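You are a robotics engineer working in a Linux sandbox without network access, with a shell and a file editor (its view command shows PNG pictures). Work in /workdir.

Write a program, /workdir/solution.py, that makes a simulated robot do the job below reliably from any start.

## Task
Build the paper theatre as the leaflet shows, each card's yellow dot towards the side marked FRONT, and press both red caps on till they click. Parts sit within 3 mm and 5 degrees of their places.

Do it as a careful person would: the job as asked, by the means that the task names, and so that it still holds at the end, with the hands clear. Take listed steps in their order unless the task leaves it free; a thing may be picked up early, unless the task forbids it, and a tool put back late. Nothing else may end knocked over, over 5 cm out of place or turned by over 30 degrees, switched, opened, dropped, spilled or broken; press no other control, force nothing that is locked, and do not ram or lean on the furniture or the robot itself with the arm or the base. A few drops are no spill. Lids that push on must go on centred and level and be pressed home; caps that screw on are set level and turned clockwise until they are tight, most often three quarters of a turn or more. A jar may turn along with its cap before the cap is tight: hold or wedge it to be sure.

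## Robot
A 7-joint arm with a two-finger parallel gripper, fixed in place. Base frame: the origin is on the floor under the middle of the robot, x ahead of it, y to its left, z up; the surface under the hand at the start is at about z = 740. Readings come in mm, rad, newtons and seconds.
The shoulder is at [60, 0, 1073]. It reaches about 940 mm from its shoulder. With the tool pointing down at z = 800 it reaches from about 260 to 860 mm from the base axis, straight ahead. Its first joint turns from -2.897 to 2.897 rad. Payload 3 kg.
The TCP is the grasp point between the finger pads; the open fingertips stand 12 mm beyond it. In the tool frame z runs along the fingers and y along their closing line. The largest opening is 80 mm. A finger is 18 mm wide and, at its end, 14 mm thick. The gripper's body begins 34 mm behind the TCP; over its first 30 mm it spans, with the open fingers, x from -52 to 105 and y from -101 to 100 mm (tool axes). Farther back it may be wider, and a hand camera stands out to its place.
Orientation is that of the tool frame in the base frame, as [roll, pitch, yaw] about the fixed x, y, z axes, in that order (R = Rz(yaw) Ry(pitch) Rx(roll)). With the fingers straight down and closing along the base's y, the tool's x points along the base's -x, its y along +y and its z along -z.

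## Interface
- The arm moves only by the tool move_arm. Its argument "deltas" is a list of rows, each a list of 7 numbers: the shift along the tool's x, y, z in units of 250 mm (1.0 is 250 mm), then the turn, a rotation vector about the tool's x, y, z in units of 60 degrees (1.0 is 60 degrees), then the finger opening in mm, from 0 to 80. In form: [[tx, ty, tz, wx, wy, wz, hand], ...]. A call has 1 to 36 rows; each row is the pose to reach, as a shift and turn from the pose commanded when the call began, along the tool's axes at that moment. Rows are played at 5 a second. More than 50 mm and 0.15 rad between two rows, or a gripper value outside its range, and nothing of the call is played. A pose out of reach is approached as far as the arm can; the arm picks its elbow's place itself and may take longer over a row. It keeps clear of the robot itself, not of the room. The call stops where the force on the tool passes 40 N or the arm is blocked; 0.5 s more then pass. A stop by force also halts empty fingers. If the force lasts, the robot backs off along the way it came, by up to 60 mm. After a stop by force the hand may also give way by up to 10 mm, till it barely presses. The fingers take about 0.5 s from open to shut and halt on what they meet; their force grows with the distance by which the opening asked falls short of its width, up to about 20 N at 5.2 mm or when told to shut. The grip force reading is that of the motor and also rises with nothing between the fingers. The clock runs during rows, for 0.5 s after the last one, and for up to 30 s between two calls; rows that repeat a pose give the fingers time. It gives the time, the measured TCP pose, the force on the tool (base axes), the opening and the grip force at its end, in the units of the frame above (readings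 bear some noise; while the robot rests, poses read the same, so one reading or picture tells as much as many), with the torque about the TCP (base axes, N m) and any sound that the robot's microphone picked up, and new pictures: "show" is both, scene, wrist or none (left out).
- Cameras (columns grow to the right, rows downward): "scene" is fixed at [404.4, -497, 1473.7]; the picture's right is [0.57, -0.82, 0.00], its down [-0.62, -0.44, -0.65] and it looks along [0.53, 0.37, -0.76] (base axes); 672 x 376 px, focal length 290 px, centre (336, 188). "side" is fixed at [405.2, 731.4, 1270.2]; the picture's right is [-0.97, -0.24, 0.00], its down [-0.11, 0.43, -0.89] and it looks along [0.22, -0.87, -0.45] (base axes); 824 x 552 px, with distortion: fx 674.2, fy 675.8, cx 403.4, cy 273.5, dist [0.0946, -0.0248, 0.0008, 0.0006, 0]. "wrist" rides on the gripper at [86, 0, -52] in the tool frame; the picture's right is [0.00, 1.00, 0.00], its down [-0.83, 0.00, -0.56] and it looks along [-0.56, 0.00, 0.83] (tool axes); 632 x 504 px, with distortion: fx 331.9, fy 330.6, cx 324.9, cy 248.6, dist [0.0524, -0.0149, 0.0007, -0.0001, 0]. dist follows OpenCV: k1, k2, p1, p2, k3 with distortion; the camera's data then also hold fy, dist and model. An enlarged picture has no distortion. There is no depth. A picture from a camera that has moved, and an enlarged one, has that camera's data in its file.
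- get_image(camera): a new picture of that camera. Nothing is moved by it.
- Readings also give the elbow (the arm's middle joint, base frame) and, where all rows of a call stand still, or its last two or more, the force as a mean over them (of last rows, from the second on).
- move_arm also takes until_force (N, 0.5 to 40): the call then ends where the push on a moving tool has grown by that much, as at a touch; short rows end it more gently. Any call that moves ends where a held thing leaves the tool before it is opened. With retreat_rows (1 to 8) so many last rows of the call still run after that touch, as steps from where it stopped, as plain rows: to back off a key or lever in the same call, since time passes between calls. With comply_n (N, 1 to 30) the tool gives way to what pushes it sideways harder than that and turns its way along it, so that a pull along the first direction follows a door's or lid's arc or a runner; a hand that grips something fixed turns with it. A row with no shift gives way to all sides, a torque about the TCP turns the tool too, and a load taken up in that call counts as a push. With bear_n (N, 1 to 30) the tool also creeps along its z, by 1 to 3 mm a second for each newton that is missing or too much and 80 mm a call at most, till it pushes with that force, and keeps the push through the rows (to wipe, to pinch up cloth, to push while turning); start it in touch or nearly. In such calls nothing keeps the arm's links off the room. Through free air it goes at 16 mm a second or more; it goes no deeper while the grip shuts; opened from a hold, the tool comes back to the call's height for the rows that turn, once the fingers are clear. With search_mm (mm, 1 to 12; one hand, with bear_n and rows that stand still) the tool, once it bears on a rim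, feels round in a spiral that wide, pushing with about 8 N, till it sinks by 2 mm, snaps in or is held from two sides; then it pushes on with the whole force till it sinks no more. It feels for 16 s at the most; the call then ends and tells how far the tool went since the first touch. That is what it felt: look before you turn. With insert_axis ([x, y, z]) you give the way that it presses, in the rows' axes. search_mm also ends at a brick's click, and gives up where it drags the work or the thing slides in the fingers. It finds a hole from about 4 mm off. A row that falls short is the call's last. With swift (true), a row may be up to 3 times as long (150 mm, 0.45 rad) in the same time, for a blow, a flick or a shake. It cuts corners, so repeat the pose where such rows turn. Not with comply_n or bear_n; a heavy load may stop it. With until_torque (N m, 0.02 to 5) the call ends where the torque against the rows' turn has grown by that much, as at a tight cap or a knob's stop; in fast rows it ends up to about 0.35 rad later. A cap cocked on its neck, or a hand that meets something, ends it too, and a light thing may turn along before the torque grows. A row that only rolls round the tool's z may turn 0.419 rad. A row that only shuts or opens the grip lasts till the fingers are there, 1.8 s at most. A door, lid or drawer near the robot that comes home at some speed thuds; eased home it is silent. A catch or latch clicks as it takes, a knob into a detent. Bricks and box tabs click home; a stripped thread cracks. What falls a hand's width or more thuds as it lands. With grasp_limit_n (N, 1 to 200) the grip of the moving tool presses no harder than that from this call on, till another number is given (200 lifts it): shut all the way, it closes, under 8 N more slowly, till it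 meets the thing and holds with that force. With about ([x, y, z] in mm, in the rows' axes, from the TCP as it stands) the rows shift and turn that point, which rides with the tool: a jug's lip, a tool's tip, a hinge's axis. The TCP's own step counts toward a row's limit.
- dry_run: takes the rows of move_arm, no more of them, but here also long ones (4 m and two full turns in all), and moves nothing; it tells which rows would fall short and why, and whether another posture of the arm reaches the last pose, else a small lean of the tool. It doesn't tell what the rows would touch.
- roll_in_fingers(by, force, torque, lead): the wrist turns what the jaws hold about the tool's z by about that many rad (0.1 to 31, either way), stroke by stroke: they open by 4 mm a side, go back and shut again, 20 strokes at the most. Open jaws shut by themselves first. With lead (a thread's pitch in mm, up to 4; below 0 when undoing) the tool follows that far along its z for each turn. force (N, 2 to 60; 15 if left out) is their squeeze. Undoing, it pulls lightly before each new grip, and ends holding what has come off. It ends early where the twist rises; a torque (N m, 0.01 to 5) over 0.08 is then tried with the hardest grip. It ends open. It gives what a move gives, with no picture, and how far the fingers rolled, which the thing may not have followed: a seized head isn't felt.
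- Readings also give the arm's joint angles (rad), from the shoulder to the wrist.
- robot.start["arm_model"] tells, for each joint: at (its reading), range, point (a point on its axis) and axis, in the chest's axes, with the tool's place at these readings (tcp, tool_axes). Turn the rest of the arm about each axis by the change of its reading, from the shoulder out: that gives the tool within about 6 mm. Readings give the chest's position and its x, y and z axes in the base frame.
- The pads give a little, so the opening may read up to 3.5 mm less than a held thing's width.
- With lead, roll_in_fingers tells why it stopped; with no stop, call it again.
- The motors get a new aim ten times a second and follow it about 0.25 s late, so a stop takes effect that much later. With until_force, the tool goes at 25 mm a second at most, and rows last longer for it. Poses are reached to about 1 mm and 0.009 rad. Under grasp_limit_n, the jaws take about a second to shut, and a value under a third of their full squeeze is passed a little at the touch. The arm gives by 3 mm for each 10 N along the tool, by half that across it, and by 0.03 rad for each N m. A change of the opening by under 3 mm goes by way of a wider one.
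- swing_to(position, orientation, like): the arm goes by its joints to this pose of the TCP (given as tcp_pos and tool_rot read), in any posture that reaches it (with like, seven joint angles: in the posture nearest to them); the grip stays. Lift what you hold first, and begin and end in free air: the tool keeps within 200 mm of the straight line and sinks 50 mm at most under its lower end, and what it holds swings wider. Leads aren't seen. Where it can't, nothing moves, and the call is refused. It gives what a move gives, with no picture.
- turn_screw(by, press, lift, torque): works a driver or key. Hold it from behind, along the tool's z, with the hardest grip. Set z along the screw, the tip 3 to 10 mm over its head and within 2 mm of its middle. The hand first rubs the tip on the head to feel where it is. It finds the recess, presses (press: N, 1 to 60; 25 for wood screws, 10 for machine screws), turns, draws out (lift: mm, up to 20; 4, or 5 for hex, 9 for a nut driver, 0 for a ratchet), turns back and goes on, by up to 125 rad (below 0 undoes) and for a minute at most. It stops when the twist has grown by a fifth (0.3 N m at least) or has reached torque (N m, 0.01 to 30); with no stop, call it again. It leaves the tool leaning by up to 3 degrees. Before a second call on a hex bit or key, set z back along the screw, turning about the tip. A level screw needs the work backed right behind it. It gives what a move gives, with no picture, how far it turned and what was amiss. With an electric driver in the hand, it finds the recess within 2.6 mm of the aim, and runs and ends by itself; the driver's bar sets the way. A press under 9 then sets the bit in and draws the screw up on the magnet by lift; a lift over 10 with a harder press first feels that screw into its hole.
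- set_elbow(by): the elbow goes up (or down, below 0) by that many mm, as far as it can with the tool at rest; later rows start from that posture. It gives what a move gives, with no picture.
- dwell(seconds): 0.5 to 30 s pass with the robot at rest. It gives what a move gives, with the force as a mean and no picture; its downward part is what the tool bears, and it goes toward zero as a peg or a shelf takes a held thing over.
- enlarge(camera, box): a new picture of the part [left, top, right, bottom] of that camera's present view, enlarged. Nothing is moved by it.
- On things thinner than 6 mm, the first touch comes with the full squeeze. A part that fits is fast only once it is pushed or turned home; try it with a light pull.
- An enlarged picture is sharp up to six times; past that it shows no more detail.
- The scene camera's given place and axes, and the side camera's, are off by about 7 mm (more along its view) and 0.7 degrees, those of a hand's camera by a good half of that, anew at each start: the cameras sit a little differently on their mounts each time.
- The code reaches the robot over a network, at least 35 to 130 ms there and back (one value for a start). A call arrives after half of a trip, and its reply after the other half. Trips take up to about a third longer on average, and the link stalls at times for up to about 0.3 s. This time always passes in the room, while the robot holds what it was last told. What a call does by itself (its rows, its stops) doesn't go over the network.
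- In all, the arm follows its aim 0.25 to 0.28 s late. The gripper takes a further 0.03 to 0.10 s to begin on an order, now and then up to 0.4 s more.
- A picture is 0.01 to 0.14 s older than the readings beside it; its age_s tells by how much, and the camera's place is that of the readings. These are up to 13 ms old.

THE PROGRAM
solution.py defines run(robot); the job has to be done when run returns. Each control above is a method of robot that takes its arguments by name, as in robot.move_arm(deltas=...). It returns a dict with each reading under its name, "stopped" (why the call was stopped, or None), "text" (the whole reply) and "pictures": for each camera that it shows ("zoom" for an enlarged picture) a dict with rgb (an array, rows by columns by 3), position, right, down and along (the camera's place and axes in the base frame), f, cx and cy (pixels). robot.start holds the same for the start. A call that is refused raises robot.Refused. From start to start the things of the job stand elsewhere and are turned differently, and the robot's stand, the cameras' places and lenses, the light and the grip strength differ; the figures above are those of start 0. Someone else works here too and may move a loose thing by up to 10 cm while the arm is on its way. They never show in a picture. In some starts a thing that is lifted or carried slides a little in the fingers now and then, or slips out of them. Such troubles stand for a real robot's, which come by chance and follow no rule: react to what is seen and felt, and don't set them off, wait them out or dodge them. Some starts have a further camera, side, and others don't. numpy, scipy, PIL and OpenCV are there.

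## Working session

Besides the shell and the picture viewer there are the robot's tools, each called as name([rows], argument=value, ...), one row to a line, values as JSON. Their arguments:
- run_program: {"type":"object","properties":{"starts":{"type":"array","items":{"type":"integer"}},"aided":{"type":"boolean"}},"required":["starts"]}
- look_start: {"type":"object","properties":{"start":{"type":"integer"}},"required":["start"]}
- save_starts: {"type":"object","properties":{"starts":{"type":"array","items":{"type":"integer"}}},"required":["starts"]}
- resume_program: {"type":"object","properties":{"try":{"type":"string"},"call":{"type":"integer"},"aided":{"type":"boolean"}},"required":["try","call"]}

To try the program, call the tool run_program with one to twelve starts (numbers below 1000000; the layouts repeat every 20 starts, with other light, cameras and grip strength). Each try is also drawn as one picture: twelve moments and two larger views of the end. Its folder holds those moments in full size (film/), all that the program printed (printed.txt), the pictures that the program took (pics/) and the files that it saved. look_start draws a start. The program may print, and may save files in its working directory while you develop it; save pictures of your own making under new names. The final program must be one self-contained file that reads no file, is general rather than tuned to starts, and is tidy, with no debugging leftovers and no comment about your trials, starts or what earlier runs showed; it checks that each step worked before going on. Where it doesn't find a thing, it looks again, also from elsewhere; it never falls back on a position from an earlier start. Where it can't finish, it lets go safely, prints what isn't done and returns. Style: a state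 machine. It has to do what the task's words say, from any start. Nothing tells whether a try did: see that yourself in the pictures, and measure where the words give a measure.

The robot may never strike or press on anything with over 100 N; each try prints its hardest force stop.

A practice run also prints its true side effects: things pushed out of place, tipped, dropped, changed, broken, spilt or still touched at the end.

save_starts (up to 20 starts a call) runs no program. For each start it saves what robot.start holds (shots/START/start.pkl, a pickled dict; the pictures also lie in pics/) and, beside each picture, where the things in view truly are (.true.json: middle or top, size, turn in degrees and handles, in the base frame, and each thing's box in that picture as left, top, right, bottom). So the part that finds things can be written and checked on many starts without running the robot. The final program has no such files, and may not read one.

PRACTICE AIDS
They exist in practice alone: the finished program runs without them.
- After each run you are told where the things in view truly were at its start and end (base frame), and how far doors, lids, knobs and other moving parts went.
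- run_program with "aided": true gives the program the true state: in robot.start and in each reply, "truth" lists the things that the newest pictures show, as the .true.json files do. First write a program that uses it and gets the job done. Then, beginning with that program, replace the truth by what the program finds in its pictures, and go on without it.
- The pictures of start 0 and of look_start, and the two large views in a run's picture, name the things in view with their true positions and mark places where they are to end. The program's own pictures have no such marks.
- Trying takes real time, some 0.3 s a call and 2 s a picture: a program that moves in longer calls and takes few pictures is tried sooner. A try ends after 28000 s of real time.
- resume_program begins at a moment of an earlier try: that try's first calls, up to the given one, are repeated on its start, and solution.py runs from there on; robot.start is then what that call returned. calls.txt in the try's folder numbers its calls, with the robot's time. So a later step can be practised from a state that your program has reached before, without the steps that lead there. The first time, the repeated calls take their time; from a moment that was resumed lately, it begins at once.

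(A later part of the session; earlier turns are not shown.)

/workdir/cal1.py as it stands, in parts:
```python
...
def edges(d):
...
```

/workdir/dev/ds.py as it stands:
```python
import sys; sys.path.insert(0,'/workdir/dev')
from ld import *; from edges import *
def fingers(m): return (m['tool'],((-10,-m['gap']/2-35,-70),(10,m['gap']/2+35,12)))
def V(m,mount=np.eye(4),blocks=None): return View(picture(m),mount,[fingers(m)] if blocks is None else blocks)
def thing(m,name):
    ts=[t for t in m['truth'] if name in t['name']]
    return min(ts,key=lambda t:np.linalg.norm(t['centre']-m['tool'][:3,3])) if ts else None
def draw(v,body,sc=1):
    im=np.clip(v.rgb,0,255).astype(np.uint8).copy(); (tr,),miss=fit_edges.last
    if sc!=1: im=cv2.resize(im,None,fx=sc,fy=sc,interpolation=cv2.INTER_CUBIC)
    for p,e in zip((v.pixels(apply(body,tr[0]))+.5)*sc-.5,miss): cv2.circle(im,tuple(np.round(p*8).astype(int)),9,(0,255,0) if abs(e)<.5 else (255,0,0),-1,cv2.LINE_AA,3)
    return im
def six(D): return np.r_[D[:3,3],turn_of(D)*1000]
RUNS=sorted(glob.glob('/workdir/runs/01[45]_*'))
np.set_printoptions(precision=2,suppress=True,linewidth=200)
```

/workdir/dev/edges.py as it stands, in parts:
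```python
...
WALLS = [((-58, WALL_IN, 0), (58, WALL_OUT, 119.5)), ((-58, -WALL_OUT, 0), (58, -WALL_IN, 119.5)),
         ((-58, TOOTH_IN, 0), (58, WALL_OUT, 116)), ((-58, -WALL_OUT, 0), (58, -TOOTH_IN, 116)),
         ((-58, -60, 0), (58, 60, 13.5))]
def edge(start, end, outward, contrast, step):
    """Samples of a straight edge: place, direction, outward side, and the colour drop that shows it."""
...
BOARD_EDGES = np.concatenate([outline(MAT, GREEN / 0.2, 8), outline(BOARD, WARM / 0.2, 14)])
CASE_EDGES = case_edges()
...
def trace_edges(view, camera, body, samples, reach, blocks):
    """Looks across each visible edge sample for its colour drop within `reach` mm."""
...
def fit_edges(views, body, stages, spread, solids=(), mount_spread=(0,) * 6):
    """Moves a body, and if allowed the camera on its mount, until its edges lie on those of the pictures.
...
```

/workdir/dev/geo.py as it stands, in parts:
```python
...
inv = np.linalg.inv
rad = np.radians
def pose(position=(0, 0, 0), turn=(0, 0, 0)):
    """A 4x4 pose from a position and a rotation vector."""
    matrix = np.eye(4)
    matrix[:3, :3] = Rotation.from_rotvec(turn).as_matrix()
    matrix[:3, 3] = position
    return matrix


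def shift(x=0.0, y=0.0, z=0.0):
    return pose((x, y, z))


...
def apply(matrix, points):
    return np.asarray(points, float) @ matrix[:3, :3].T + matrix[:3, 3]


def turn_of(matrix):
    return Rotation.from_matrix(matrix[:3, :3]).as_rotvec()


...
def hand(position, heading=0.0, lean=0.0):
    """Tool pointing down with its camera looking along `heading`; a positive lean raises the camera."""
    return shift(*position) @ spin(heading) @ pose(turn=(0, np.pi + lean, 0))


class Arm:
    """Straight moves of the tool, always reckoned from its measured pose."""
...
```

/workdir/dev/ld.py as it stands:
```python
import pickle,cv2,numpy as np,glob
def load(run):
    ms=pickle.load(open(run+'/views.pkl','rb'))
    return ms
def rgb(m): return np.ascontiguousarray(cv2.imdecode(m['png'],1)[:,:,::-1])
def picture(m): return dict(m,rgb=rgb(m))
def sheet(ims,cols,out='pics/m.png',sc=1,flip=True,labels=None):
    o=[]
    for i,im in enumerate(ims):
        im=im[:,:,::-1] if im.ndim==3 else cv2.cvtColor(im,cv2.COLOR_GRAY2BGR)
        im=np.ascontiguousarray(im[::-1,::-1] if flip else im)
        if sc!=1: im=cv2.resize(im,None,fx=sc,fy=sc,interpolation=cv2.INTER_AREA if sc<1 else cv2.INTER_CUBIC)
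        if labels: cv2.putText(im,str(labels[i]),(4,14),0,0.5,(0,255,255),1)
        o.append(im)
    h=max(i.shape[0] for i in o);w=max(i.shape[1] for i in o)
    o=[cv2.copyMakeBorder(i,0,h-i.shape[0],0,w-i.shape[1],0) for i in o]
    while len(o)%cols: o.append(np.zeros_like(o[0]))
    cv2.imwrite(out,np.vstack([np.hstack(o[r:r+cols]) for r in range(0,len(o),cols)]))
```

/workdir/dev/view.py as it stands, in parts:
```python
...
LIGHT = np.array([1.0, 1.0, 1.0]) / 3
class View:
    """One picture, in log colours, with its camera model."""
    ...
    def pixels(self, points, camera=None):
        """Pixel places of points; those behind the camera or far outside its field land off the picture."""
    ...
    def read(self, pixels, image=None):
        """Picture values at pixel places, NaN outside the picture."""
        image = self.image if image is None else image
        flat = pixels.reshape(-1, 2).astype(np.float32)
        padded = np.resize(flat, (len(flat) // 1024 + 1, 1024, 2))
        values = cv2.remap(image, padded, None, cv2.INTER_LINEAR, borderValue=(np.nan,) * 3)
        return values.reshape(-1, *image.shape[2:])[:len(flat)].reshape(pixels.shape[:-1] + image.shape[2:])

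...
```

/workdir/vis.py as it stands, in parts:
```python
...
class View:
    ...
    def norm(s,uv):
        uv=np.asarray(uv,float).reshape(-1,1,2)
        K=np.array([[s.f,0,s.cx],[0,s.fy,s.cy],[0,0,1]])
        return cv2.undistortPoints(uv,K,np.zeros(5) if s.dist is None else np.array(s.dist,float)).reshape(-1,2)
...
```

View /workdir/pics/m.png

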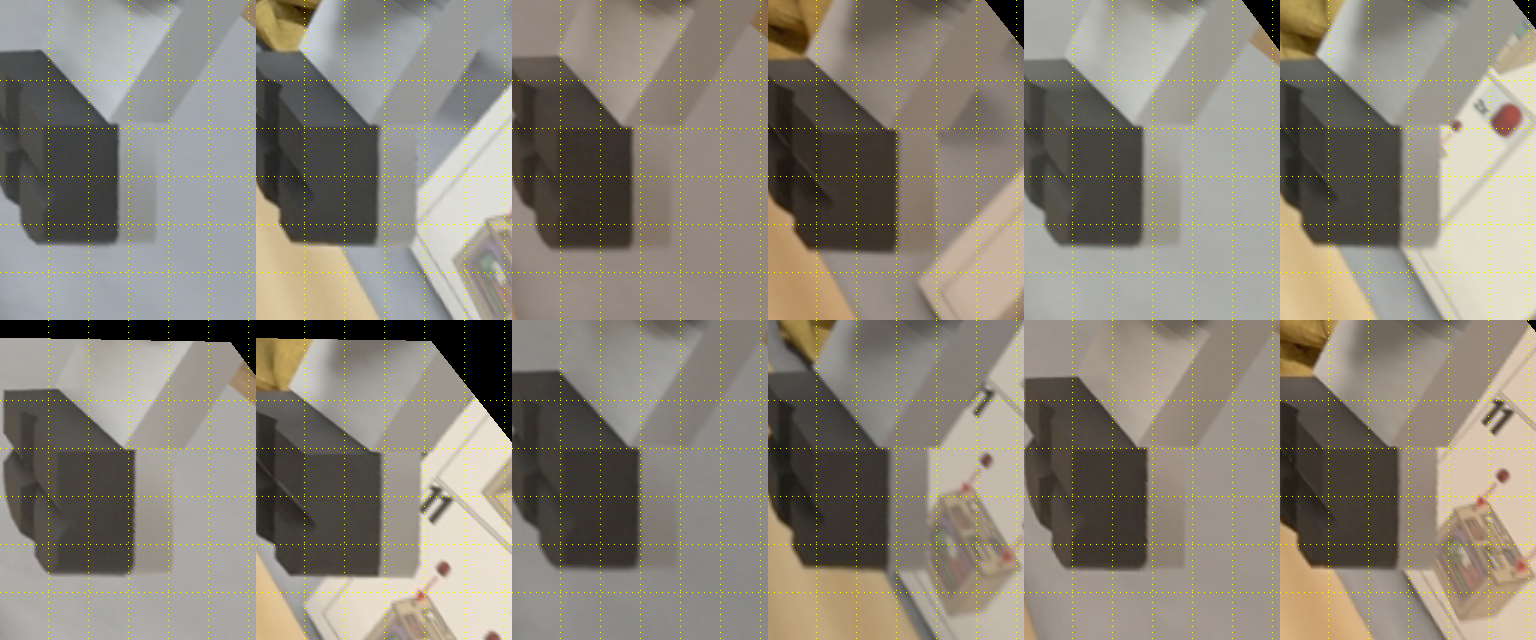

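```bash
cd /workdir/dev && cat >> edges.py <<'E'


def pad_edges(gap):
    """Outline of the black finger pads in the tool frame."""
    inner, outer, dark = gap / 2 + 1, gap / 2 + PAD[0], -LIGHT / 0.35
    samples = np.array(edge((9, outer, -5), (9, outer, 8), (0, 1, 0), dark, 1)
                       + edge((9, inner, PAD[1]), (9, outer, PAD[1]), (0, 0, 1), dark, 1)
                       + edge((-9, inner, PAD[2]), (-9, outer - 1, PAD[2]), (0, 0, -1), dark, 1), float)
    return np.concatenate([samples, samples * ([(1, -1, 1)] * 3 + [(1, 1, 1)])])


PAD = [8.7, 8.7, -6.5]
E
cat > t_pad.py <<'E'
from ds import *
cal=pickle.load(open('cal.pkl','rb')); R=[]
for run in RUNS:
    ms=load(run); o=[]
    for i in (0,1,2,3,5):
        m=ms[i]; v=V(m,cal[run][1],[]); S=pad_edges(m['gap'])
        pl,n,t,sc,cnt=trace_edges(v,v.camera,m['tool'],S,2.5,[])
        r=[]
        for sel,d in ((np.abs(np.abs(pl[:,1])-m['gap']/2-PAD[0])<1e-3,None),(pl[:,2]==PAD[1],(0,0,1)),(pl[:,2]==PAD[2],(0,0,1))):
            p=pl[sel]; dd=np.array(d) if d else np.sign(p[:,1:2])*[0,1,0]
            a=(v.pixels(apply(m['tool'],p))*n[sel]).sum(1); b=(v.pixels(apply(m['tool'],p+dd))*n[sel]).sum(1)
            e=(t[sel]-a)/(b-a); r.append((np.median(e[p[:,1]>0])+np.median(e[p[:,1]<0]))/2)
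            if d is None: r.append((np.median(e[p[:,1]>0])-np.median(e[p[:,1]<0]))/2)
        o.append(r)
    print(run[-8:],np.nanmedian(o,0),np.nanstd(o,0),[ms[i]['gap'] for i in (0,1,2,3,5)],apply(inv(m['tool']),v.given[:3,3]),round(m['f'])); R.append(np.nanmedian(o,0))
print(np.median(R,0),np.std(R,0))
E
python t_pad.py 2>/dev/null
```

```text
4_start1 [ 0.23 -0.78  0.01  0.49] [0.17 0.5  0.19 0.49] [80.3, 80.3, 80.3, 80.3, 80.3] [ 86.1   -0.28 -52.  ] 332
4_start2 [ 0.98 -0.19  1.15  1.26] [0.31 0.21 0.58 0.84] [80.0, 80.0, 80.0, 80.0, 80.0] [ 86.73  -0.52 -52.73] 332
4_start4 [1.   0.58 0.98 0.94] [0.25 0.39 0.36 0.59] [80.0, 80.0, 80.0, 80.0, 80.0] [ 86.4    0.85 -52.67] 332
_start10 [0.56 0.61 0.61 0.85] [0.23 0.37 0.53 0.46] [80.1, 80.1, 80.1, 80.1, 80.1] [ 86.2    0.92 -52.37] 332
_start11 [1.17 0.15 0.96 1.11] [0.29 0.48 0.42 0.69] [80.0, 80.0, 80.0, 80.0, 80.0] [ 86.8   -0.23 -52.2 ] 332
_start12 [ 0.04 -0.56 -0.5   0.34] [0.34 0.48 0.52 0.32] [80.0, 80.0, 80.0, 80.0, 80.0] [ 86.03  -0.4  -52.23] 332
_start14 [0.82 0.18 0.74 0.98] [0.31 0.45 0.66 0.59] [80.0, 80.0, 80.0, 80.0, 80.0] [ 87.26  -0.04 -51.75] 332
_start17 [0.57 0.62 0.56 0.8 ] [0.19 0.39 0.54 0.52] [80.2, 80.2, 80.2, 80.2, 80.2] [ 86.49   0.79 -52.24] 332
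_start19 [0.57 0.57 0.05 0.46] [0.24 0.46 0.49 0.27] [80.1, 80.1, 80.1, 80.1, 80.1] [ 86.36   0.91 -52.54] 332
5_start3 [ 1.47 -0.42  1.6   1.02] [0.34 0.5  0.72 0.53] [80.1, 80.1, 80.1, 80.1, 80.1] [ 86.93  -0.73 -52.03] 332
5_start5 [ 0.56 -0.13  0.35  0.66] [0.16 0.61 0.35 0.24] [79.6, 79.6, 79.6, 79.6, 79.6] [ 85.7   0.3 -52.5] 332
5_start6 [ 1.19 -0.13  1.12  1.36] [0.29 0.41 0.5  0.58] [79.9, 79.9, 79.9, 79.9, 79.9] [ 85.3    0.02 -48.76] 332
5_start7 [0.88 0.55 0.4  0.73] [0.26 0.51 0.41 0.35] [80.1, 80.1, 80.1, 80.1, 80.1] [ 86.76   0.65 -52.5 ] 332
5_start8 [0.79 0.27 1.11 0.86] [0.26 0.52 0.39 0.68] [80.1, 80.1, 80.1, 80.1, 80.1] [ 87.22   0.38 -52.17] 332
5_start9 [1.11 0.67 1.31 1.29] [0.32 0.43 0.56 0.99] [80.0, 80.0, 80.0, 80.0, 80.0] [ 86.66   0.57 -52.37] 332
[0.82 0.18 0.74 0.86] [0.37 0.46 0.54 0.3 ]
```

```bash
cd /workdir/dev && python - <<'E'
from ds import *
o=[]
for s in range(20):
    st=pickle.load(open(f'../shots/{s}/start.pkl','rb')); T=shift(*st['tcp_pos']); T[:3,:3]=Rotation.from_euler('xyz',st['tool_rot']).as_matrix()
    p=st['pictures']['wrist']; v=View(p); D=inv(T)@v.given; o.append(np.r_[D[:3,3],turn_of(D),p['f'],p['fy'],p['cx'],p['cy'],p['dist'][0]])
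np.set_printoptions(precision=4); print(np.mean(o,0)); print(np.std(o,0))
pickle.dump(pose(np.mean(o,0)[:3],np.mean(o,0)[3:6]),open('camtool.pkl','wb'))
print([k for k in st], st['chest position'])
E
cat >> ds.py <<'E'
CT=pickle.load(open('/workdir/dev/camtool.pkl','rb'))
_load=load
def load(run):
    ms=_load(run)
    for m in ms:
        if m['cam']=='wrist' and 'dist' in m and m['dist'] is not None:
            axes=np.array([m['right'],m['down'],m['along']],float).T
            m['tool0']=m['tool']; m['tool']=pose(m['position'],Rotation.from_matrix(axes).as_rotvec())@inv(CT)
    return ms
E
python t_pad.py 2>/dev/null | cut -c1-64; python - <<'E'
import sys; sys.path.insert(0,'/workdir/dev')
from ds import *
import collections
d=collections.defaultdict(list)
for run in RUNS:
    for m in load(run):
        if 'tool0' in m: d[m['tag'].split('_')[-1]].append(six(inv(m['tool0'])@m['tool']))
for k,v in d.items(): print(k,np.std(v,0),np.abs(v).max(0))
E
```

```text
[ 86.3249   0.2053 -52.1449  -0.4673  -0.4675   1.5199 331.9    330.6    324.9    248.6      0.0524]
[0.6425 0.3924 0.8121 0.0011 0.0013 0.001  0.     0.     0.     0.     0.    ]
['stopped', 'text', 'time_s', 'tcp_pos', 'tool_rot', 'ft_force', 'moment', 'finger_gap', 'grip_force', 'joint angles', 'elbow', 'chest position', 'chest axes', 'pictures', 'arm_model'] [0.0, -0.0, 1072.9]
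4_start1 [ 0.45 -0.11  0.57  0.9 ] [0.01 0.01 0.01 0.4 ] [80.3, 
4_start2 [0.85 0.22 0.9  1.08] [0.01 0.02 0.03 0.39] [80.0, 80.0
4_start4 [0.9  0.27 0.79 0.97] [0.01 0.01 0.01 0.42] [80.0, 80.0
_start10 [0.63 0.25 0.94 1.33] [0.01 0.01 0.01 0.03] [80.1, 80.1
_start11 [0.86 0.22 0.82 1.01] [0.01 0.01 0.01 0.  ] [80.0, 80.0
_start12 [ 0.36  0.04 -0.03  0.64] [0.01 0.01 0.28 0.51] [80.0, 
_start14 [ 0.67 -0.05  0.89  1.25] [0.01 0.01 0.01 0.02] [80.0, 
_start17 [0.4  0.35 0.58 1.04] [0.02 0.02 0.02 0.02] [80.2, 80.2
_start19 [0.58 0.14 0.48 0.91] [0.01 0.01 0.01 0.28] [80.1, 80.1
5_start3 [0.98 0.3  0.99 0.99] [0.02 0.02 0.02 0.19] [80.1, 80.1
5_start5 [ 0.91 -0.14  1.07  1.32] [0.01 0.01 0.01 0.02] [79.6, 
5_start6 [ 2.18  0.2  -0.94 -1.  ] [0.01 0.   0.13 0.04] [79.9, 
5_start7 [0.6  0.28 0.51 0.75] [0.01 0.01 0.01 0.02] [80.1, 80.1
5_start8 [0.61 0.29 0.96 1.29] [0.02 0.02 0.34 0.32] [80.1, 80.1
5_start9 [0.85 0.69 0.78 1.05] [0.03 0.03 0.01 0.56] [80.0, 80.0
[0.67 0.22 0.79 1.01] [0.42 0.2  0.5  0.54]
cal [0.74 0.53 0.89 1.43 1.35 1.68] [2.36 1.04 3.29 2.85 3.09 3.75]
cards [0.59 0.52 0.95 1.28 1.27 1.61] [1.72 1.02 3.43 3.05 3.35 3.41]
pre [0.78 0.49 0.93 1.42 1.43 1.24] [2.56 1.32 3.62 5.17 3.99 3.13]
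grip [0.74 0.46 0.9  1.29 1.3  1.11] [2.52 1.11 3.44 3.34 3.21 2.66]
lift [0.74 0.5  0.93 1.39 1.24 1.13] [2.54 1.48 3.48 3.39 3.91 2.53]
hov [0.76 0.5  0.91 1.42 1.41 1.16] [2.52 1.43 3.69 5.17 4.2  4.25]
done [0.77 0.47 0.93 1.34 1.2  1.17] [2.57 1.31 3.62 3.49 3.11 3.23]
look [0.64 0.61 0.94 1.3  1.44 1.71] [1.67 1.65 3.85 3.14 3.11 3.89]
final [0.65 0.52 0.86 1.17 1.97 1.01] [2.11 1.37 3.1  2.74 3.78 2.41]
```

```bash
cd /workdir && cat > solution.py <<'E'
exec(open('/workdir/dev/geo.py').read())
import pickle
def run(robot):
    a=Arm(robot); out=[]
    cmd=[a.tool.copy()]
    def go(T,tag='',step=40,**k):
        a.tool=cmd[0]; a.go(T,step=step,**k); cmd[0]=T
        r=robot.get_image(camera='wrist'); p=dict(r['pictures']['wrist']); p.update(tag=tag,cmd=T,tool=a.tool,gap=a.gap,keys=[k for k in r],tcp2=r.get('tcp_pos')); out.append(p)
    H=hand((628,-40,980),rad(90))
    go(H,'first'); go(H,'same')
    for rep in range(2):
        go(shift(z=40)@H,'up'); go(H,'down')
    for i in range(1,6): go(shift(x=0.5*i)@H,'x+')
    for i in range(4,-1,-1): go(shift(x=0.5*i)@H,'x-')
    for i in range(1,4): go(shift(y=0.7*i)@H,'y+')
    for i in range(1,6): go(shift(z=-2*i)@H,'z2')
    for i in range(1,4): go(shift(z=-10-8*i)@H,'z8')
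    for i in range(2):
        go(shift(z=30)@H,'up'); go(H,'slow',step=3)
        go(shift(z=30)@H,'up'); go(H,'until',until_force=6)
    pickle.dump(out,open('views.pkl','wb'))
E
```

```text
(no output)
```

run_program(starts=[0])

```text
start 0: the program ran to its end; ended at 39 s after 70 calls; force stops 0; side effects: none; picture: runs/017_start0/film.png
truly, at the start (base frame, mm): window card middle [636.0, 270.0, 801.0], turned -90.0 degrees; fence card middle [553.0, 135.0, 801.0], turned -90.0 degrees; fir tree card middle [553.0, -195.0, 801.0], turned -90.0 degrees; cottage card middle [638.0, -195.0, 801.0], turned -90.0 degrees; snow hill card middle [553.0, 270.0, 801.0], turned -90.0 degrees; mountain card middle [638.0, 135.0, 801.0], turned -90.0 degrees; cloud card middle [553.0, -330.0, 801.0], turned -90.0 degrees; night sky card middle [638.0, -330.0, 801.0], turned -90.0 degrees; theatre roof middle [730.0, -230.0, 761.0], turned -90.0 degrees; pin cap middle [718.0, 205.0, 759.0], turned 90.0 degrees; pin cap middle [718.0, 140.0, 759.0], turned 90.0 degrees
truly, at the end (base frame, mm): window card middle [636.0, 270.0, 801.0], turned -90.0 degrees; fence card middle [553.0, 135.0, 801.0], turned -90.0 degrees; fir tree card middle [553.0, -195.0, 801.0], turned -90.0 degrees; cottage card middle [638.0, -195.0, 801.0], turned -90.0 degrees; snow hill card middle [553.0, 270.0, 801.0], turned -90.0 degrees; mountain card middle [638.0, 135.0, 801.0], turned -90.0 degrees; cloud card middle [553.0, -330.0, 801.0], turned -90.0 degrees; night sky card middle [638.0, -330.0, 801.0], turned -90.0 degrees; theatre roof middle [730.0, -230.0, 761.0], turned -90.0 degrees; pin cap middle [718.0, 205.0, 759.0], turned 90.0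 degrees; pin cap middle [718.0, 140.0, 759.0], turned 90.0 degrees; theatre case middle [628.0, -30.0, 817.0], turned -90.0 degrees; paper theatre board middle [658.0, -30.0, 751.0], turned -90.0 degrees; paper theatre leaflet middle [924.0, 0.0, 873.0], turned -91.0 degrees
```

```bash
cd /workdir/dev && python - <<'E'
from ds import *
ms=pickle.load(open('../runs/017_start0/views.pkl','rb')); print(ms[0]['keys'])
B=shift(628,-30,749); M=pose((0.3,1.5,-2.9),rad([.23,.39,.3])); ALL=np.concatenate([BOARD_EDGES,CASE_EDGES]); o=[]
for m in ms:
    v=View(m,M,[fingers(m)])
    F,_,s=fit_edges([v],B,[(ALL,3),(ALL,1.5),(ALL,1),(ALL,.7)],(5,5,5,.01,.01,.01),WALLS)
    true=B@inv(F)@v.given@inv(CT)   # tool pose by vision
    o.append(np.r_[(true-m['cmd'])[:3,3],(m['tool']-true)[:3,3],(v.given@inv(CT)-true)[:3,3],np.subtract(m['tcp2'] or [0,0,0],m['tool'][:3,3]),turn_of(true@inv(m['cmd']))*1000])
o=np.array(o); o[:,:9]-=np.median(o[:,:9],0)
print('tag  true-cmd | tcp-true | cam-true | later-tcp | rot')
for m,r in zip(ms,o): print(m['tag'].ljust(6),r[:3],r[3:6],r[6:9],r[9:12] if m['tcp2'] else '',r[12:].round(1))
print(o.std(0))
E
```

```text
['stopped', 'text', 'taken', 'pictures']
tag  true-cmd | tcp-true | cam-true | later-tcp | rot
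first  [0.08 2.72 0.48] [-0.07  0.03  0.03] [-0.04  0.09  0.12]  [-0.   1.8 -0.5]
same   [-0.05  2.76  0.5 ] [-0.04 -0.01  0.01] [ 0.12 -0.06 -0.02]  [ 0.3  0.9 -1.4]
up     [-0.03  1.11 -0.28] [ 0.14 -0.05 -0.51] [-0.12 -0.12 -0.26]  [-0.2  0.2 -1. ]
down   [-0.76 -0.44  0.07] [-0.03  0.29 -0.26] [-0.28  0.34 -0.58]  [ 0.2  0.9 -1.2]
up     [-0.48  0.13  0.36] [-0.11 -0.08 -0.44] [-0.09 -0.15 -0.3 ]  [-0.6 -0.4 -0.7]
down   [2.34 0.02 1.15] [0.37 0.04 0.16] [ 0.15 -0.01  0.05]  [-0.2  1.  -1.3]
x+     [ 1.89 -0.29  0.73] [ 0.02  0.15 -0.01] [ 0.1  -0.01 -0.03]  [-0.2  0.4 -1.1]
x+     [ 1.41 -0.29  0.78] [-0.    0.15  0.04] [0.08 0.   0.02]  [-0.2  0.3 -1.1]
x+     [ 0.91 -0.29  0.74] [-0.    0.15  0.07] [ 0.08 -0.    0.06]  [-0.2  0.4 -1.1]
x+     [ 0.4  -0.29 -0.36] [ 0.01 -0.16 -0.12] [-0.09  0.09 -0.05]  [-0.3  0.5 -0.9]
x+     [-0.07 -0.25 -0.26] [-0.02 -0.2  -0.03] [-0.12  0.04 -0.06]  [-0.5  0.5 -0.9]
x-     [ 0.43 -0.26 -0.27] [-0.02 -0.18 -0.02] [-0.11  0.06 -0.05]  [-0.4  0.6 -1. ]
x-     [-0.41  0.   -0.27] [ 0.02 -0.04  0.08] [-0.02  0.09  0.04]  [-0.2  0.9 -1.1]
x-     [ 0.11 -0.07 -0.38] [-0.    0.02  0.09] [-0.06  0.25 -0.06]  [-0.1  1.2 -1.2]
x-     [-0.26  0.13 -0.27] [-0.03  0.03 -0.11] [ 0.   -0.04 -0.56]  [-0.1  0.6 -1.1]
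x-     [ 0.24 -0.   -0.55] [-0.03 -0.04  0.07] [ 0.02 -0.   -0.27]  [-0.   1.3 -1.1]
y+     [-0.38  0.17 -0.39] [ 0.09 -0.02  0.  ] [0.14 0.12 0.16]  [-0.3 -0.1 -1.1]
y+     [ 0.46  0.02 -0.66] [ 0.15 -0.07 -0.03] [0.18 0.28 0.05]  [ 0.2  1.6 -1.5]
y+     [-0.04  0.19 -0.41] [ 0.25 -0.13 -0.18] [ 0.   -0.09  0.  ]  [ 0.3  0.7 -0.9]
z2     [ 0.05  0.06 -0.74] [ 0.16 -0.1   0.15] [0.09 0.05 0.33]  [-0.1  1.  -0.5]
z2     [ 0.17 -0.    0.47] [ 0.24 -0.04  0.04] [ 0.08  0.1  -0.09]  [ 0.3  0.8 -0.9]
z2     [-0.49 -0.55  0.  ] [ 0.   -0.1   0.01] [ 0.22  0.14 -0.02]  [ 0.1  1.6 -0.8]
z2     [-0.04  0.36  0.33] [-0.05  0.   -0.21] [-0.13 -0.17  0.24]  [-0.2  1.9 -1.2]
z2     [0.   0.19 0.38] [-0.19 -0.24  0.24] [-0.04  0.1  -0.01]  [ 0.1  1.2 -0.9]
z8     [-0.42  0.9   0.03] [ 0.13  0.05 -0.22] [ 0.16 -0.01 -0.16]  [ 0.3  1.6 -0.7]
z8     [-0.18  0.5   0.34] [-0.11  0.05  0.07] [-0.09  0.19  0.03]  [ 0.8  1.7 -0.8]
z8     [-1.1   0.06  0.01] [0.21 0.1  0.41] [0.18 0.06 0.6 ]  [ 0.5  1.3 -1. ]
up     [0.89 0.74 0.58] [-0.18  0.12  0.03] [-0.3  -0.06  0.18]  [-0.4  0.2 -0.7]
slow   [-0.02 -0.27 -0.19] [0.13 0.03 0.  ] [ 0.19 -0.02 -0.12]  [-0.2  0.9 -1.3]
up     [-0.58  0.31  0.62] [-0.01  0.15 -0.21] [-0.17  0.18  0.25]  [ 0.1  1.1 -0.7]
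until  [-0.82 -0.74 -0.42] [ 0.13  0.3  -0.17] [ 0.1  -0.15  0.02]  [ 0.4  1.3 -1. ]
up     [ 0.89 -1.16  0.2 ] [-0.08 -0.29 -0.19] [-0.08 -0.44  0.38]  [-0.4  0.6 -0.3]
slow   [ 0.07 -0.47 -0.45] [0.04 0.03 0.07] [-0.31 -0.02  0.15]  [ 0.2  1.2 -1.3]
up     [ 0.35 -0.98 -0.96] [ 0.16 -0.16 -0.12] [0.01 0.18 0.15]  [-0.4  0.4 -0.2]
until  [ 0.71 -3.17 -0.31] [ 0.2   0.13 -0.08] [-0.1  -0.02 -0.1 ]  [ 0.4  1.1 -1.1]
[ 0.71  0.96  0.5   0.12  0.13  0.17  0.14  0.14  0.23  1.07  1.06 15.87  0.31  0.53  0.29]
```

```bash
cd /workdir && cat > solution.py <<'E'
exec(open('/workdir/dev/geo.py').read())
import pickle
def run(robot):
    a=Arm(robot); out=[]; rng=np.random.default_rng(0)
    cmd=[a.tool.copy()]
    def go(tag,*T,step=40,**k):
        a.tool=cmd[0]; a.go(*T,step=step,**k); cmd[0]=T[-1]
        out.append((tag,a.tool[:3,3]-T[-1][:3,3],a.reply['joint angles']))
    for H in (hand((628,-40,1000),rad(90)),hand((570,390,1000),rad(-45))):
      go('x',H)
      for rep in range(8):
        def fast(): go('up',shift(rng.uniform(-40,40),rng.uniform(-60,60),50)@H); go('fast',H)
        fast()
        for i in range(1,6): go(f'z1.5_{i}',shift(z=-1.5*i)@H)
        fast(); go('rest10',H,rest=10); go('rest20',H,rest=10)
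        fast(); go('spiral',*[shift(r*np.cos(k*1.6),r*np.sin(k*1.6),0)@H for k,r in enumerate(np.linspace(3,0,12))])
        fast(); go('zdither',*[shift(z=z)@H for z in (3,-2,2,-1,0)])
        fast(); go('creep1',shift(z=-8)@H,step=1); go('creep2',shift(z=-16)@H,step=1,until_force=6); go('until',shift(z=-24)@H,until_force=6)
        fast(); go('slow3',shift(z=-15)@H,step=3); go('slow3b',shift(z=-30)@H,step=3)
    pickle.dump(out,open('out.pkl','wb'))
E
```

```text
(no output)
```

run_program(starts=[0])

```text
start 0: the program ran to its end; ended at 582 s after 418 calls; force stops 0; side effects: none; picture: runs/018_start0/film.png
truly, at the start (base frame, mm): window card middle [636.0, 270.0, 801.0], turned -90.0 degrees; fence card middle [553.0, 135.0, 801.0], turned -90.0 degrees; fir tree card middle [553.0, -195.0, 801.0], turned -90.0 degrees; cottage card middle [638.0, -195.0, 801.0], turned -90.0 degrees; snow hill card middle [553.0, 270.0, 801.0], turned -90.0 degrees; mountain card middle [638.0, 135.0, 801.0], turned -90.0 degrees; cloud card middle [553.0, -330.0, 801.0], turned -90.0 degrees; night sky card middle [638.0, -330.0, 801.0], turned -90.0 degrees; theatre roof middle [730.0, -230.0, 761.0], turned -90.0 degrees; pin cap middle [718.0, 205.0, 759.0], turned 90.0 degrees; pin cap middle [718.0, 140.0, 759.0], turned 90.0 degrees
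truly, at the end (base frame, mm): window card middle [636.0, 270.0, 801.0], turned -90.0 degrees; fence card middle [553.0, 135.0, 801.0], turned -90.0 degrees; fir tree card middle [553.0, -195.0, 801.0], turned -90.0 degrees; cottage card middle [638.0, -195.0, 801.0], turned -90.0 degrees; snow hill card middle [553.0, 270.0, 801.0], turned -90.0 degrees; mountain card middle [638.0, 135.0, 801.0], turned -90.0 degrees; cloud card middle [553.0, -330.0, 801.0], turned -90.0 degrees; night sky card middle [638.0, -330.0, 801.0], turned -90.0 degrees; theatre roof middle [730.0, -230.0, 761.0], turned -90.0 degrees; pin cap middle [718.0, 205.0, 759.0], turned 90.0 degrees; pin cap middle [718.0, 140.0, 759.0], turned 90.0 degrees; yellow baby t-shirt middle [890.0, 328.0, 771.0], its own corners (two of the hem, then the upper outer ends) [[819.0, 298.0, 741.0], [882.0, 312.0, 742.0], [963.0, 277.0, 746.0], [851.0, 414.0, 741.0]], the middle of its top edge [964.0, 380.0, 749.0], 23% lying open
```

```bash
cd /workdir/dev && python - <<'E'
from ds import *
import collections
o=pickle.load(open('../runs/018_start0/out.pkl','rb')); n=len(o)//2
d=collections.defaultdict(list); pr=collections.defaultdict(list)
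for half in (o[:n],o[n:]):
    med=np.median([e for t,e,j in half],0); print('bias',med)
    for (t0,e0,_),(t,e,j) in zip(half,half[1:]): d[t].append(e-med); pr[t].append(e0-med)
for k,v in d.items():
    v=np.array(v); p=np.array(pr[k]); print(k.ljust(8),len(v),'rms',np.sqrt((v**2).mean(0)),'max',np.abs(v).max(0),'carry',round((v*p).sum()/(p*p).sum(),2))
E
```

```text
bias [0.4 0.1 0.1]
bias [ 0.6 -0.1 -0.2]
up       96 rms [0.89 0.92 1.06] max [2.62 3.04 3.4 ] carry 0.4
fast     96 rms [0.87 0.94 1.07] max [2.7 2.9 2.5] carry 0.45
z1.5_1   16 rms [0.82 0.61 0.66] max [1.5 1.1 1.5] carry 0.66
z1.5_2   16 rms [0.55 0.72 0.51] max [1.3 1.5 1. ] carry 0.67
z1.5_3   16 rms [0.62 0.5  0.44] max [1.6 1.  0.9] carry 0.5
z1.5_4   16 rms [0.48 0.59 0.52] max [1.1 1.4 1. ] carry 0.62
z1.5_5   16 rms [0.49 0.47 0.4 ] max [1.3 1.  0.9] carry 0.55
rest10   16 rms [0.94 0.91 1.27] max [2.3 1.6 2.4] carry 1.01
rest20   16 rms [0.94 0.92 1.27] max [2.3 1.6 2.3] carry 1.0
spiral   16 rms [0.45 0.25 0.47] max [0.8 0.5 0.9] carry -0.05
zdither  16 rms [0.39 0.47 0.54] max [0.8 0.9 1.2] carry 0.22
creep1   16 rms [0.47 0.33 0.45] max [0.9 0.8 0.9] carry -0.04
creep2   16 rms [0.43 0.38 0.47] max [1.  0.7 0.9] carry 0.26
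until    16 rms [0.42 0.34 0.48] max [1.1 0.5 1.1] carry 0.15
slow3    16 rms [0.49 0.68 0.52] max [1.1 1.7 1.2] carry 0.28
slow3b   16 rms [0.43 0.51 0.38] max [0.9 1.4 0.9] carry 0.16
```

```bash
cd /workdir/dev
cat > ds.py <<'E'
import sys; sys.path.insert(0,'/workdir/dev')
from ld import *; from edges import *
def fingers(m): return (m['tool'],((-10,-m['gap']/2-35,-70),(10,m['gap']/2+35,12)))
def V(m,mount=np.eye(4),blocks=None): return View(picture(m),mount,[fingers(m)] if blocks is None else blocks)
def W(m,eye,blocks=None):
    v=V(m,blocks=blocks); v.camera=m['tool']@eye; v.tool=m['tool']; return v
def thing(m,name):
    ts=[t for t in m['truth'] if name in t['name']]
    return min(ts,key=lambda t:np.linalg.norm(t['centre']-m['tool'][:3,3])) if ts else None
def draw(v,body,sc=1):
    im=np.clip(v.rgb,0,255).astype(np.uint8).copy(); (tr,),miss=fit_edges.last
    if sc!=1: im=cv2.resize(im,None,fx=sc,fy=sc,interpolation=cv2.INTER_CUBIC)
    for p,e in zip((v.pixels(apply(body,tr[0]))+.5)*sc-.5,miss): cv2.circle(im,tuple(np.round(p*8).astype(int)),9,(0,255,0) if abs(e)<.5 else (255,0,0),-1,cv2.LINE_AA,3)
    return im
def six(D): return np.r_[D[:3,3],turn_of(D)*1000]
RUNS=sorted(glob.glob('/workdir/runs/01[45]_*'))
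np.set_printoptions(precision=2,suppress=True,linewidth=200)
ALL=np.concatenate([BOARD_EDGES,CASE_EDGES])
E
cat > t_var.py <<'E'
from ds import *
res={0:[],1:[]}; cal={}
for run in RUNS:
    ms=load(run); B=ms[0]['B']; line=run[-8:]
    eye0=np.eye(4); eye0=inv(ms[0]['tool'])@V(ms[0]).given
    for var in (0,1):
        mk=(lambda m,M:V(m,M)) if var==0 else (lambda m,M:W(m,eye0@M))
        vs=[mk(ms[i],np.eye(4)) for i in (0,1,2,3,5)]
        F,M,s=fit_edges(vs,B,[(BOARD_EDGES,16),(BOARD_EDGES,8),(BOARD_EDGES,4),(ALL,2.5),(ALL,1.5),(ALL,1)],(3,3,0,0,0,.01),WALLS,(5,5,10,.01,.01,.01))
        o=[]
        for m in ms[:27]:
            if m['tag'].split('_')[-1] not in('cal','hov','done'): continue
            G,_,q=fit_edges([mk(m,M)],F,[(ALL,3),(ALL,1.5),(ALL,1),(ALL,.7)],(5,5,3,.004,.004,.01),WALLS)
            o.append(np.r_[six(inv(B)@G@shift(z=120))-[0,0,120,0,0,0],q])
        o=np.array(o); res[var].append(o.std(0)); line+=f' | {s:.2f} {o.std(0)[:3]} {o[:,6].min():.2f}'
        if var: cal[run]=(F,eye0@M)
    print(line)
for var in (0,1): print(np.median(res[var],0))
pickle.dump(cal,open('cal.pkl','wb'))
E
python t_var.py
```

```text
4_start1 | 0.67 [0.35 0.39 0.13] 0.64 | 0.68 [0.24 0.4  0.17] 0.64
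4_start2 | 0.71 [0.28 0.23 0.22] 0.61 | 0.64 [0.26 0.21 0.19] 0.60
4_start4 | 0.66 [0.32 0.33 0.26] 0.64 | 0.69 [0.24 0.42 0.21] 0.65
_start10 | 0.72 [0.34 0.32 0.15] 0.64 | 0.67 [0.36 0.31 0.15] 0.63
_start11 | 0.72 [0.5  0.41 0.31] 0.60 | 0.73 [0.33 0.24 0.19] 0.61
_start12 | 0.43 [0.39 0.45 0.26] 0.64 | 0.51 [0.44 0.37 0.21] 0.64
_start14 | 0.70 [0.52 0.28 0.26] 0.63 | 0.65 [0.31 0.17 0.12] 0.63
_start17 | 0.73 [0.36 0.41 0.19] 0.66 | 0.63 [0.26 0.3  0.42] 0.66
_start19 | 0.65 [0.4  0.29 0.22] 0.66 | 0.70 [0.24 0.16 0.2 ] 0.65
5_start3 | 0.72 [0.29 0.5  0.23] 0.61 | 0.66 [0.35 0.37 0.19] 0.61
5_start5 | 0.66 [0.53 0.23 0.21] 0.64 | 0.70 [0.43 0.27 0.13] 0.65
5_start6 | 0.68 [0.26 0.32 0.14] 0.64 | 0.69 [0.16 0.25 0.17] 0.64
5_start7 | 0.67 [0.23 0.29 0.4 ] 0.59 | 0.70 [0.23 0.24 0.28] 0.59
5_start8 | 0.72 [0.34 0.39 0.18] 0.57 | 0.63 [0.42 0.37 0.14] 0.59
5_start9 | 0.72 [0.53 0.32 0.28] 0.63 | 0.61 [0.47 0.35 0.22] 0.63
[0.35 0.32 0.22 1.71 1.49 0.95 0.06]
[0.31 0.3  0.19 1.55 1.5  1.01 0.06]
```

```bash
cd /workdir/dev && cat > t_v.py <<'E'
from ds import *
cal=pickle.load(open('cal.pkl','rb')); ims=[]; lab=[]
for run,tag in (('015_start12','cal'),('015_start12','cards'),('015_start12','night_hov'),('015_start6','window_hov'),('015_start6','roof_hov'),('015_start6','cap_hov')):
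    run='/workdir/runs/'+run; m=[m for m in load(run) if m['tag']==tag][0]; F,eye=cal[run]; v=W(m,eye)
    G,_,q=fit_edges([v],F,[(ALL,3),(ALL,1.5),(ALL,1),(ALL,.7)],(5,5,3,.004,.004,.01),WALLS)
    ims.append(draw(v,G)); lab.append(f'{tag} {q:.2f} {six(inv(F)@G).round(1)}')
sheet(ims,3,'/workdir/pics/m.png',labels=lab,sc=.85)
E
python t_v.py
```

```text
(no output)
```

View /workdir/pics/m.png

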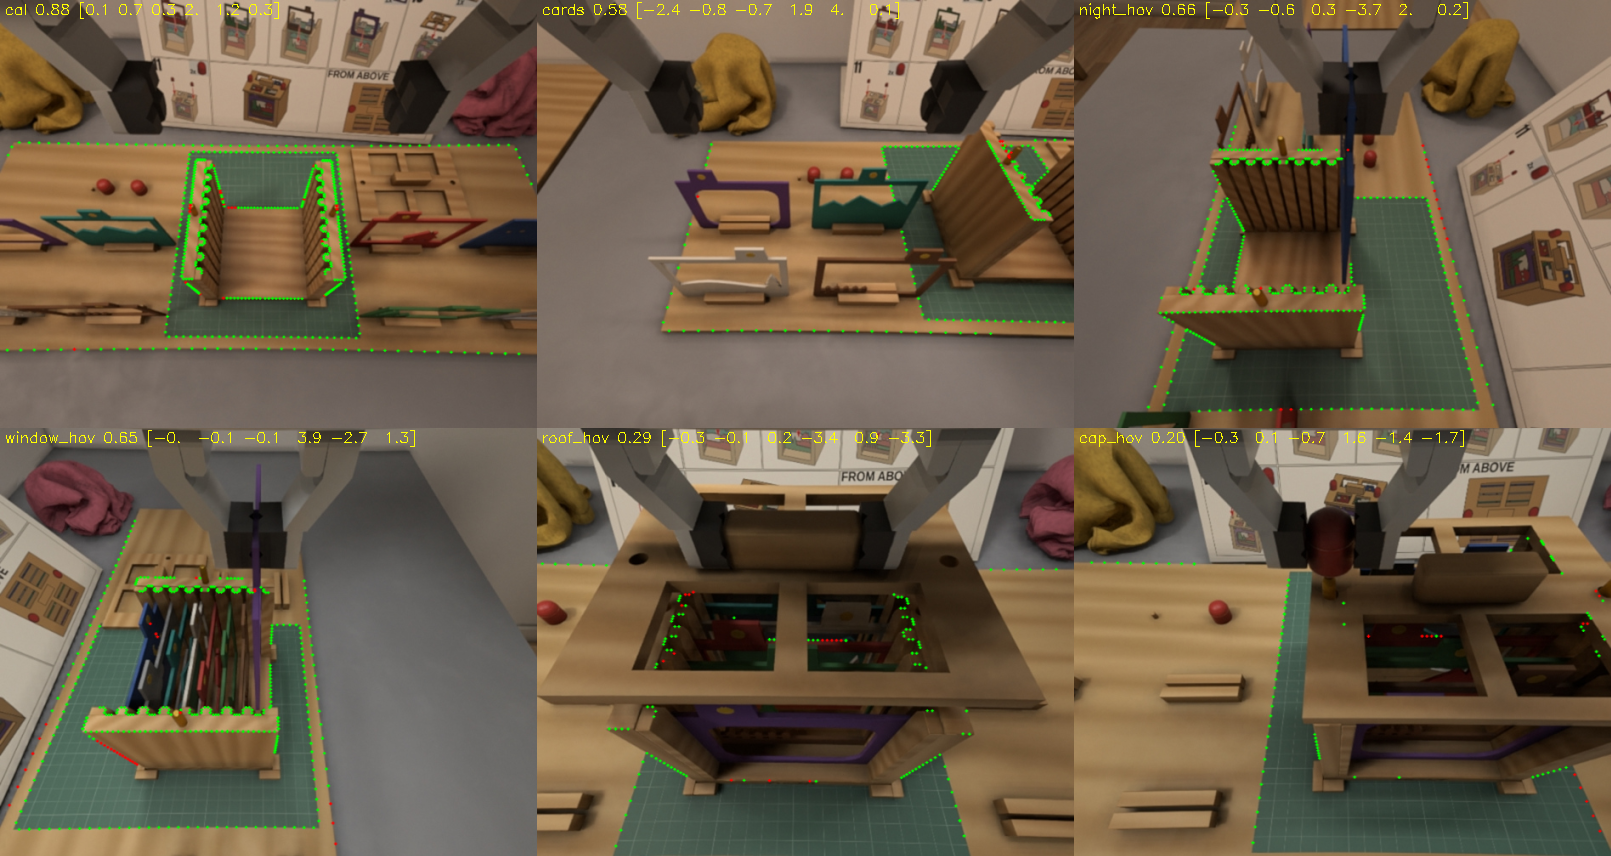

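```bash
cd /workdir/dev && python - <<'E'
from ds import *
ims=[];lab=[]
for r in ('014_start1','014_start2','015_start6','015_start8','015_start9','015_start12','015_start14','015_start19'):
    ms=load('/workdir/runs/'+r)
    m=[m for m in ms if m['tag']=='cap_hov'][0]; im=rgb(m)[265:465,235:415]; ims.append(im); lab.append(r)
for r in ('014_start1','014_start2','015_start6','015_start8','015_start9','015_start12','015_start14','015_start19'):
    ms=load('/workdir/runs/'+r)
    m=[m for m in ms if m['tag']=='cap_done'][0]; im=rgb(m)[150:350,235:415]; ims.append(im); lab.append(r)
sheet(ims[:4]+ims[4:8]+ims[8:12],4,'/workdir/pics/m.png',labels=lab,sc=1.9)
E
```

```text
(no output)
```

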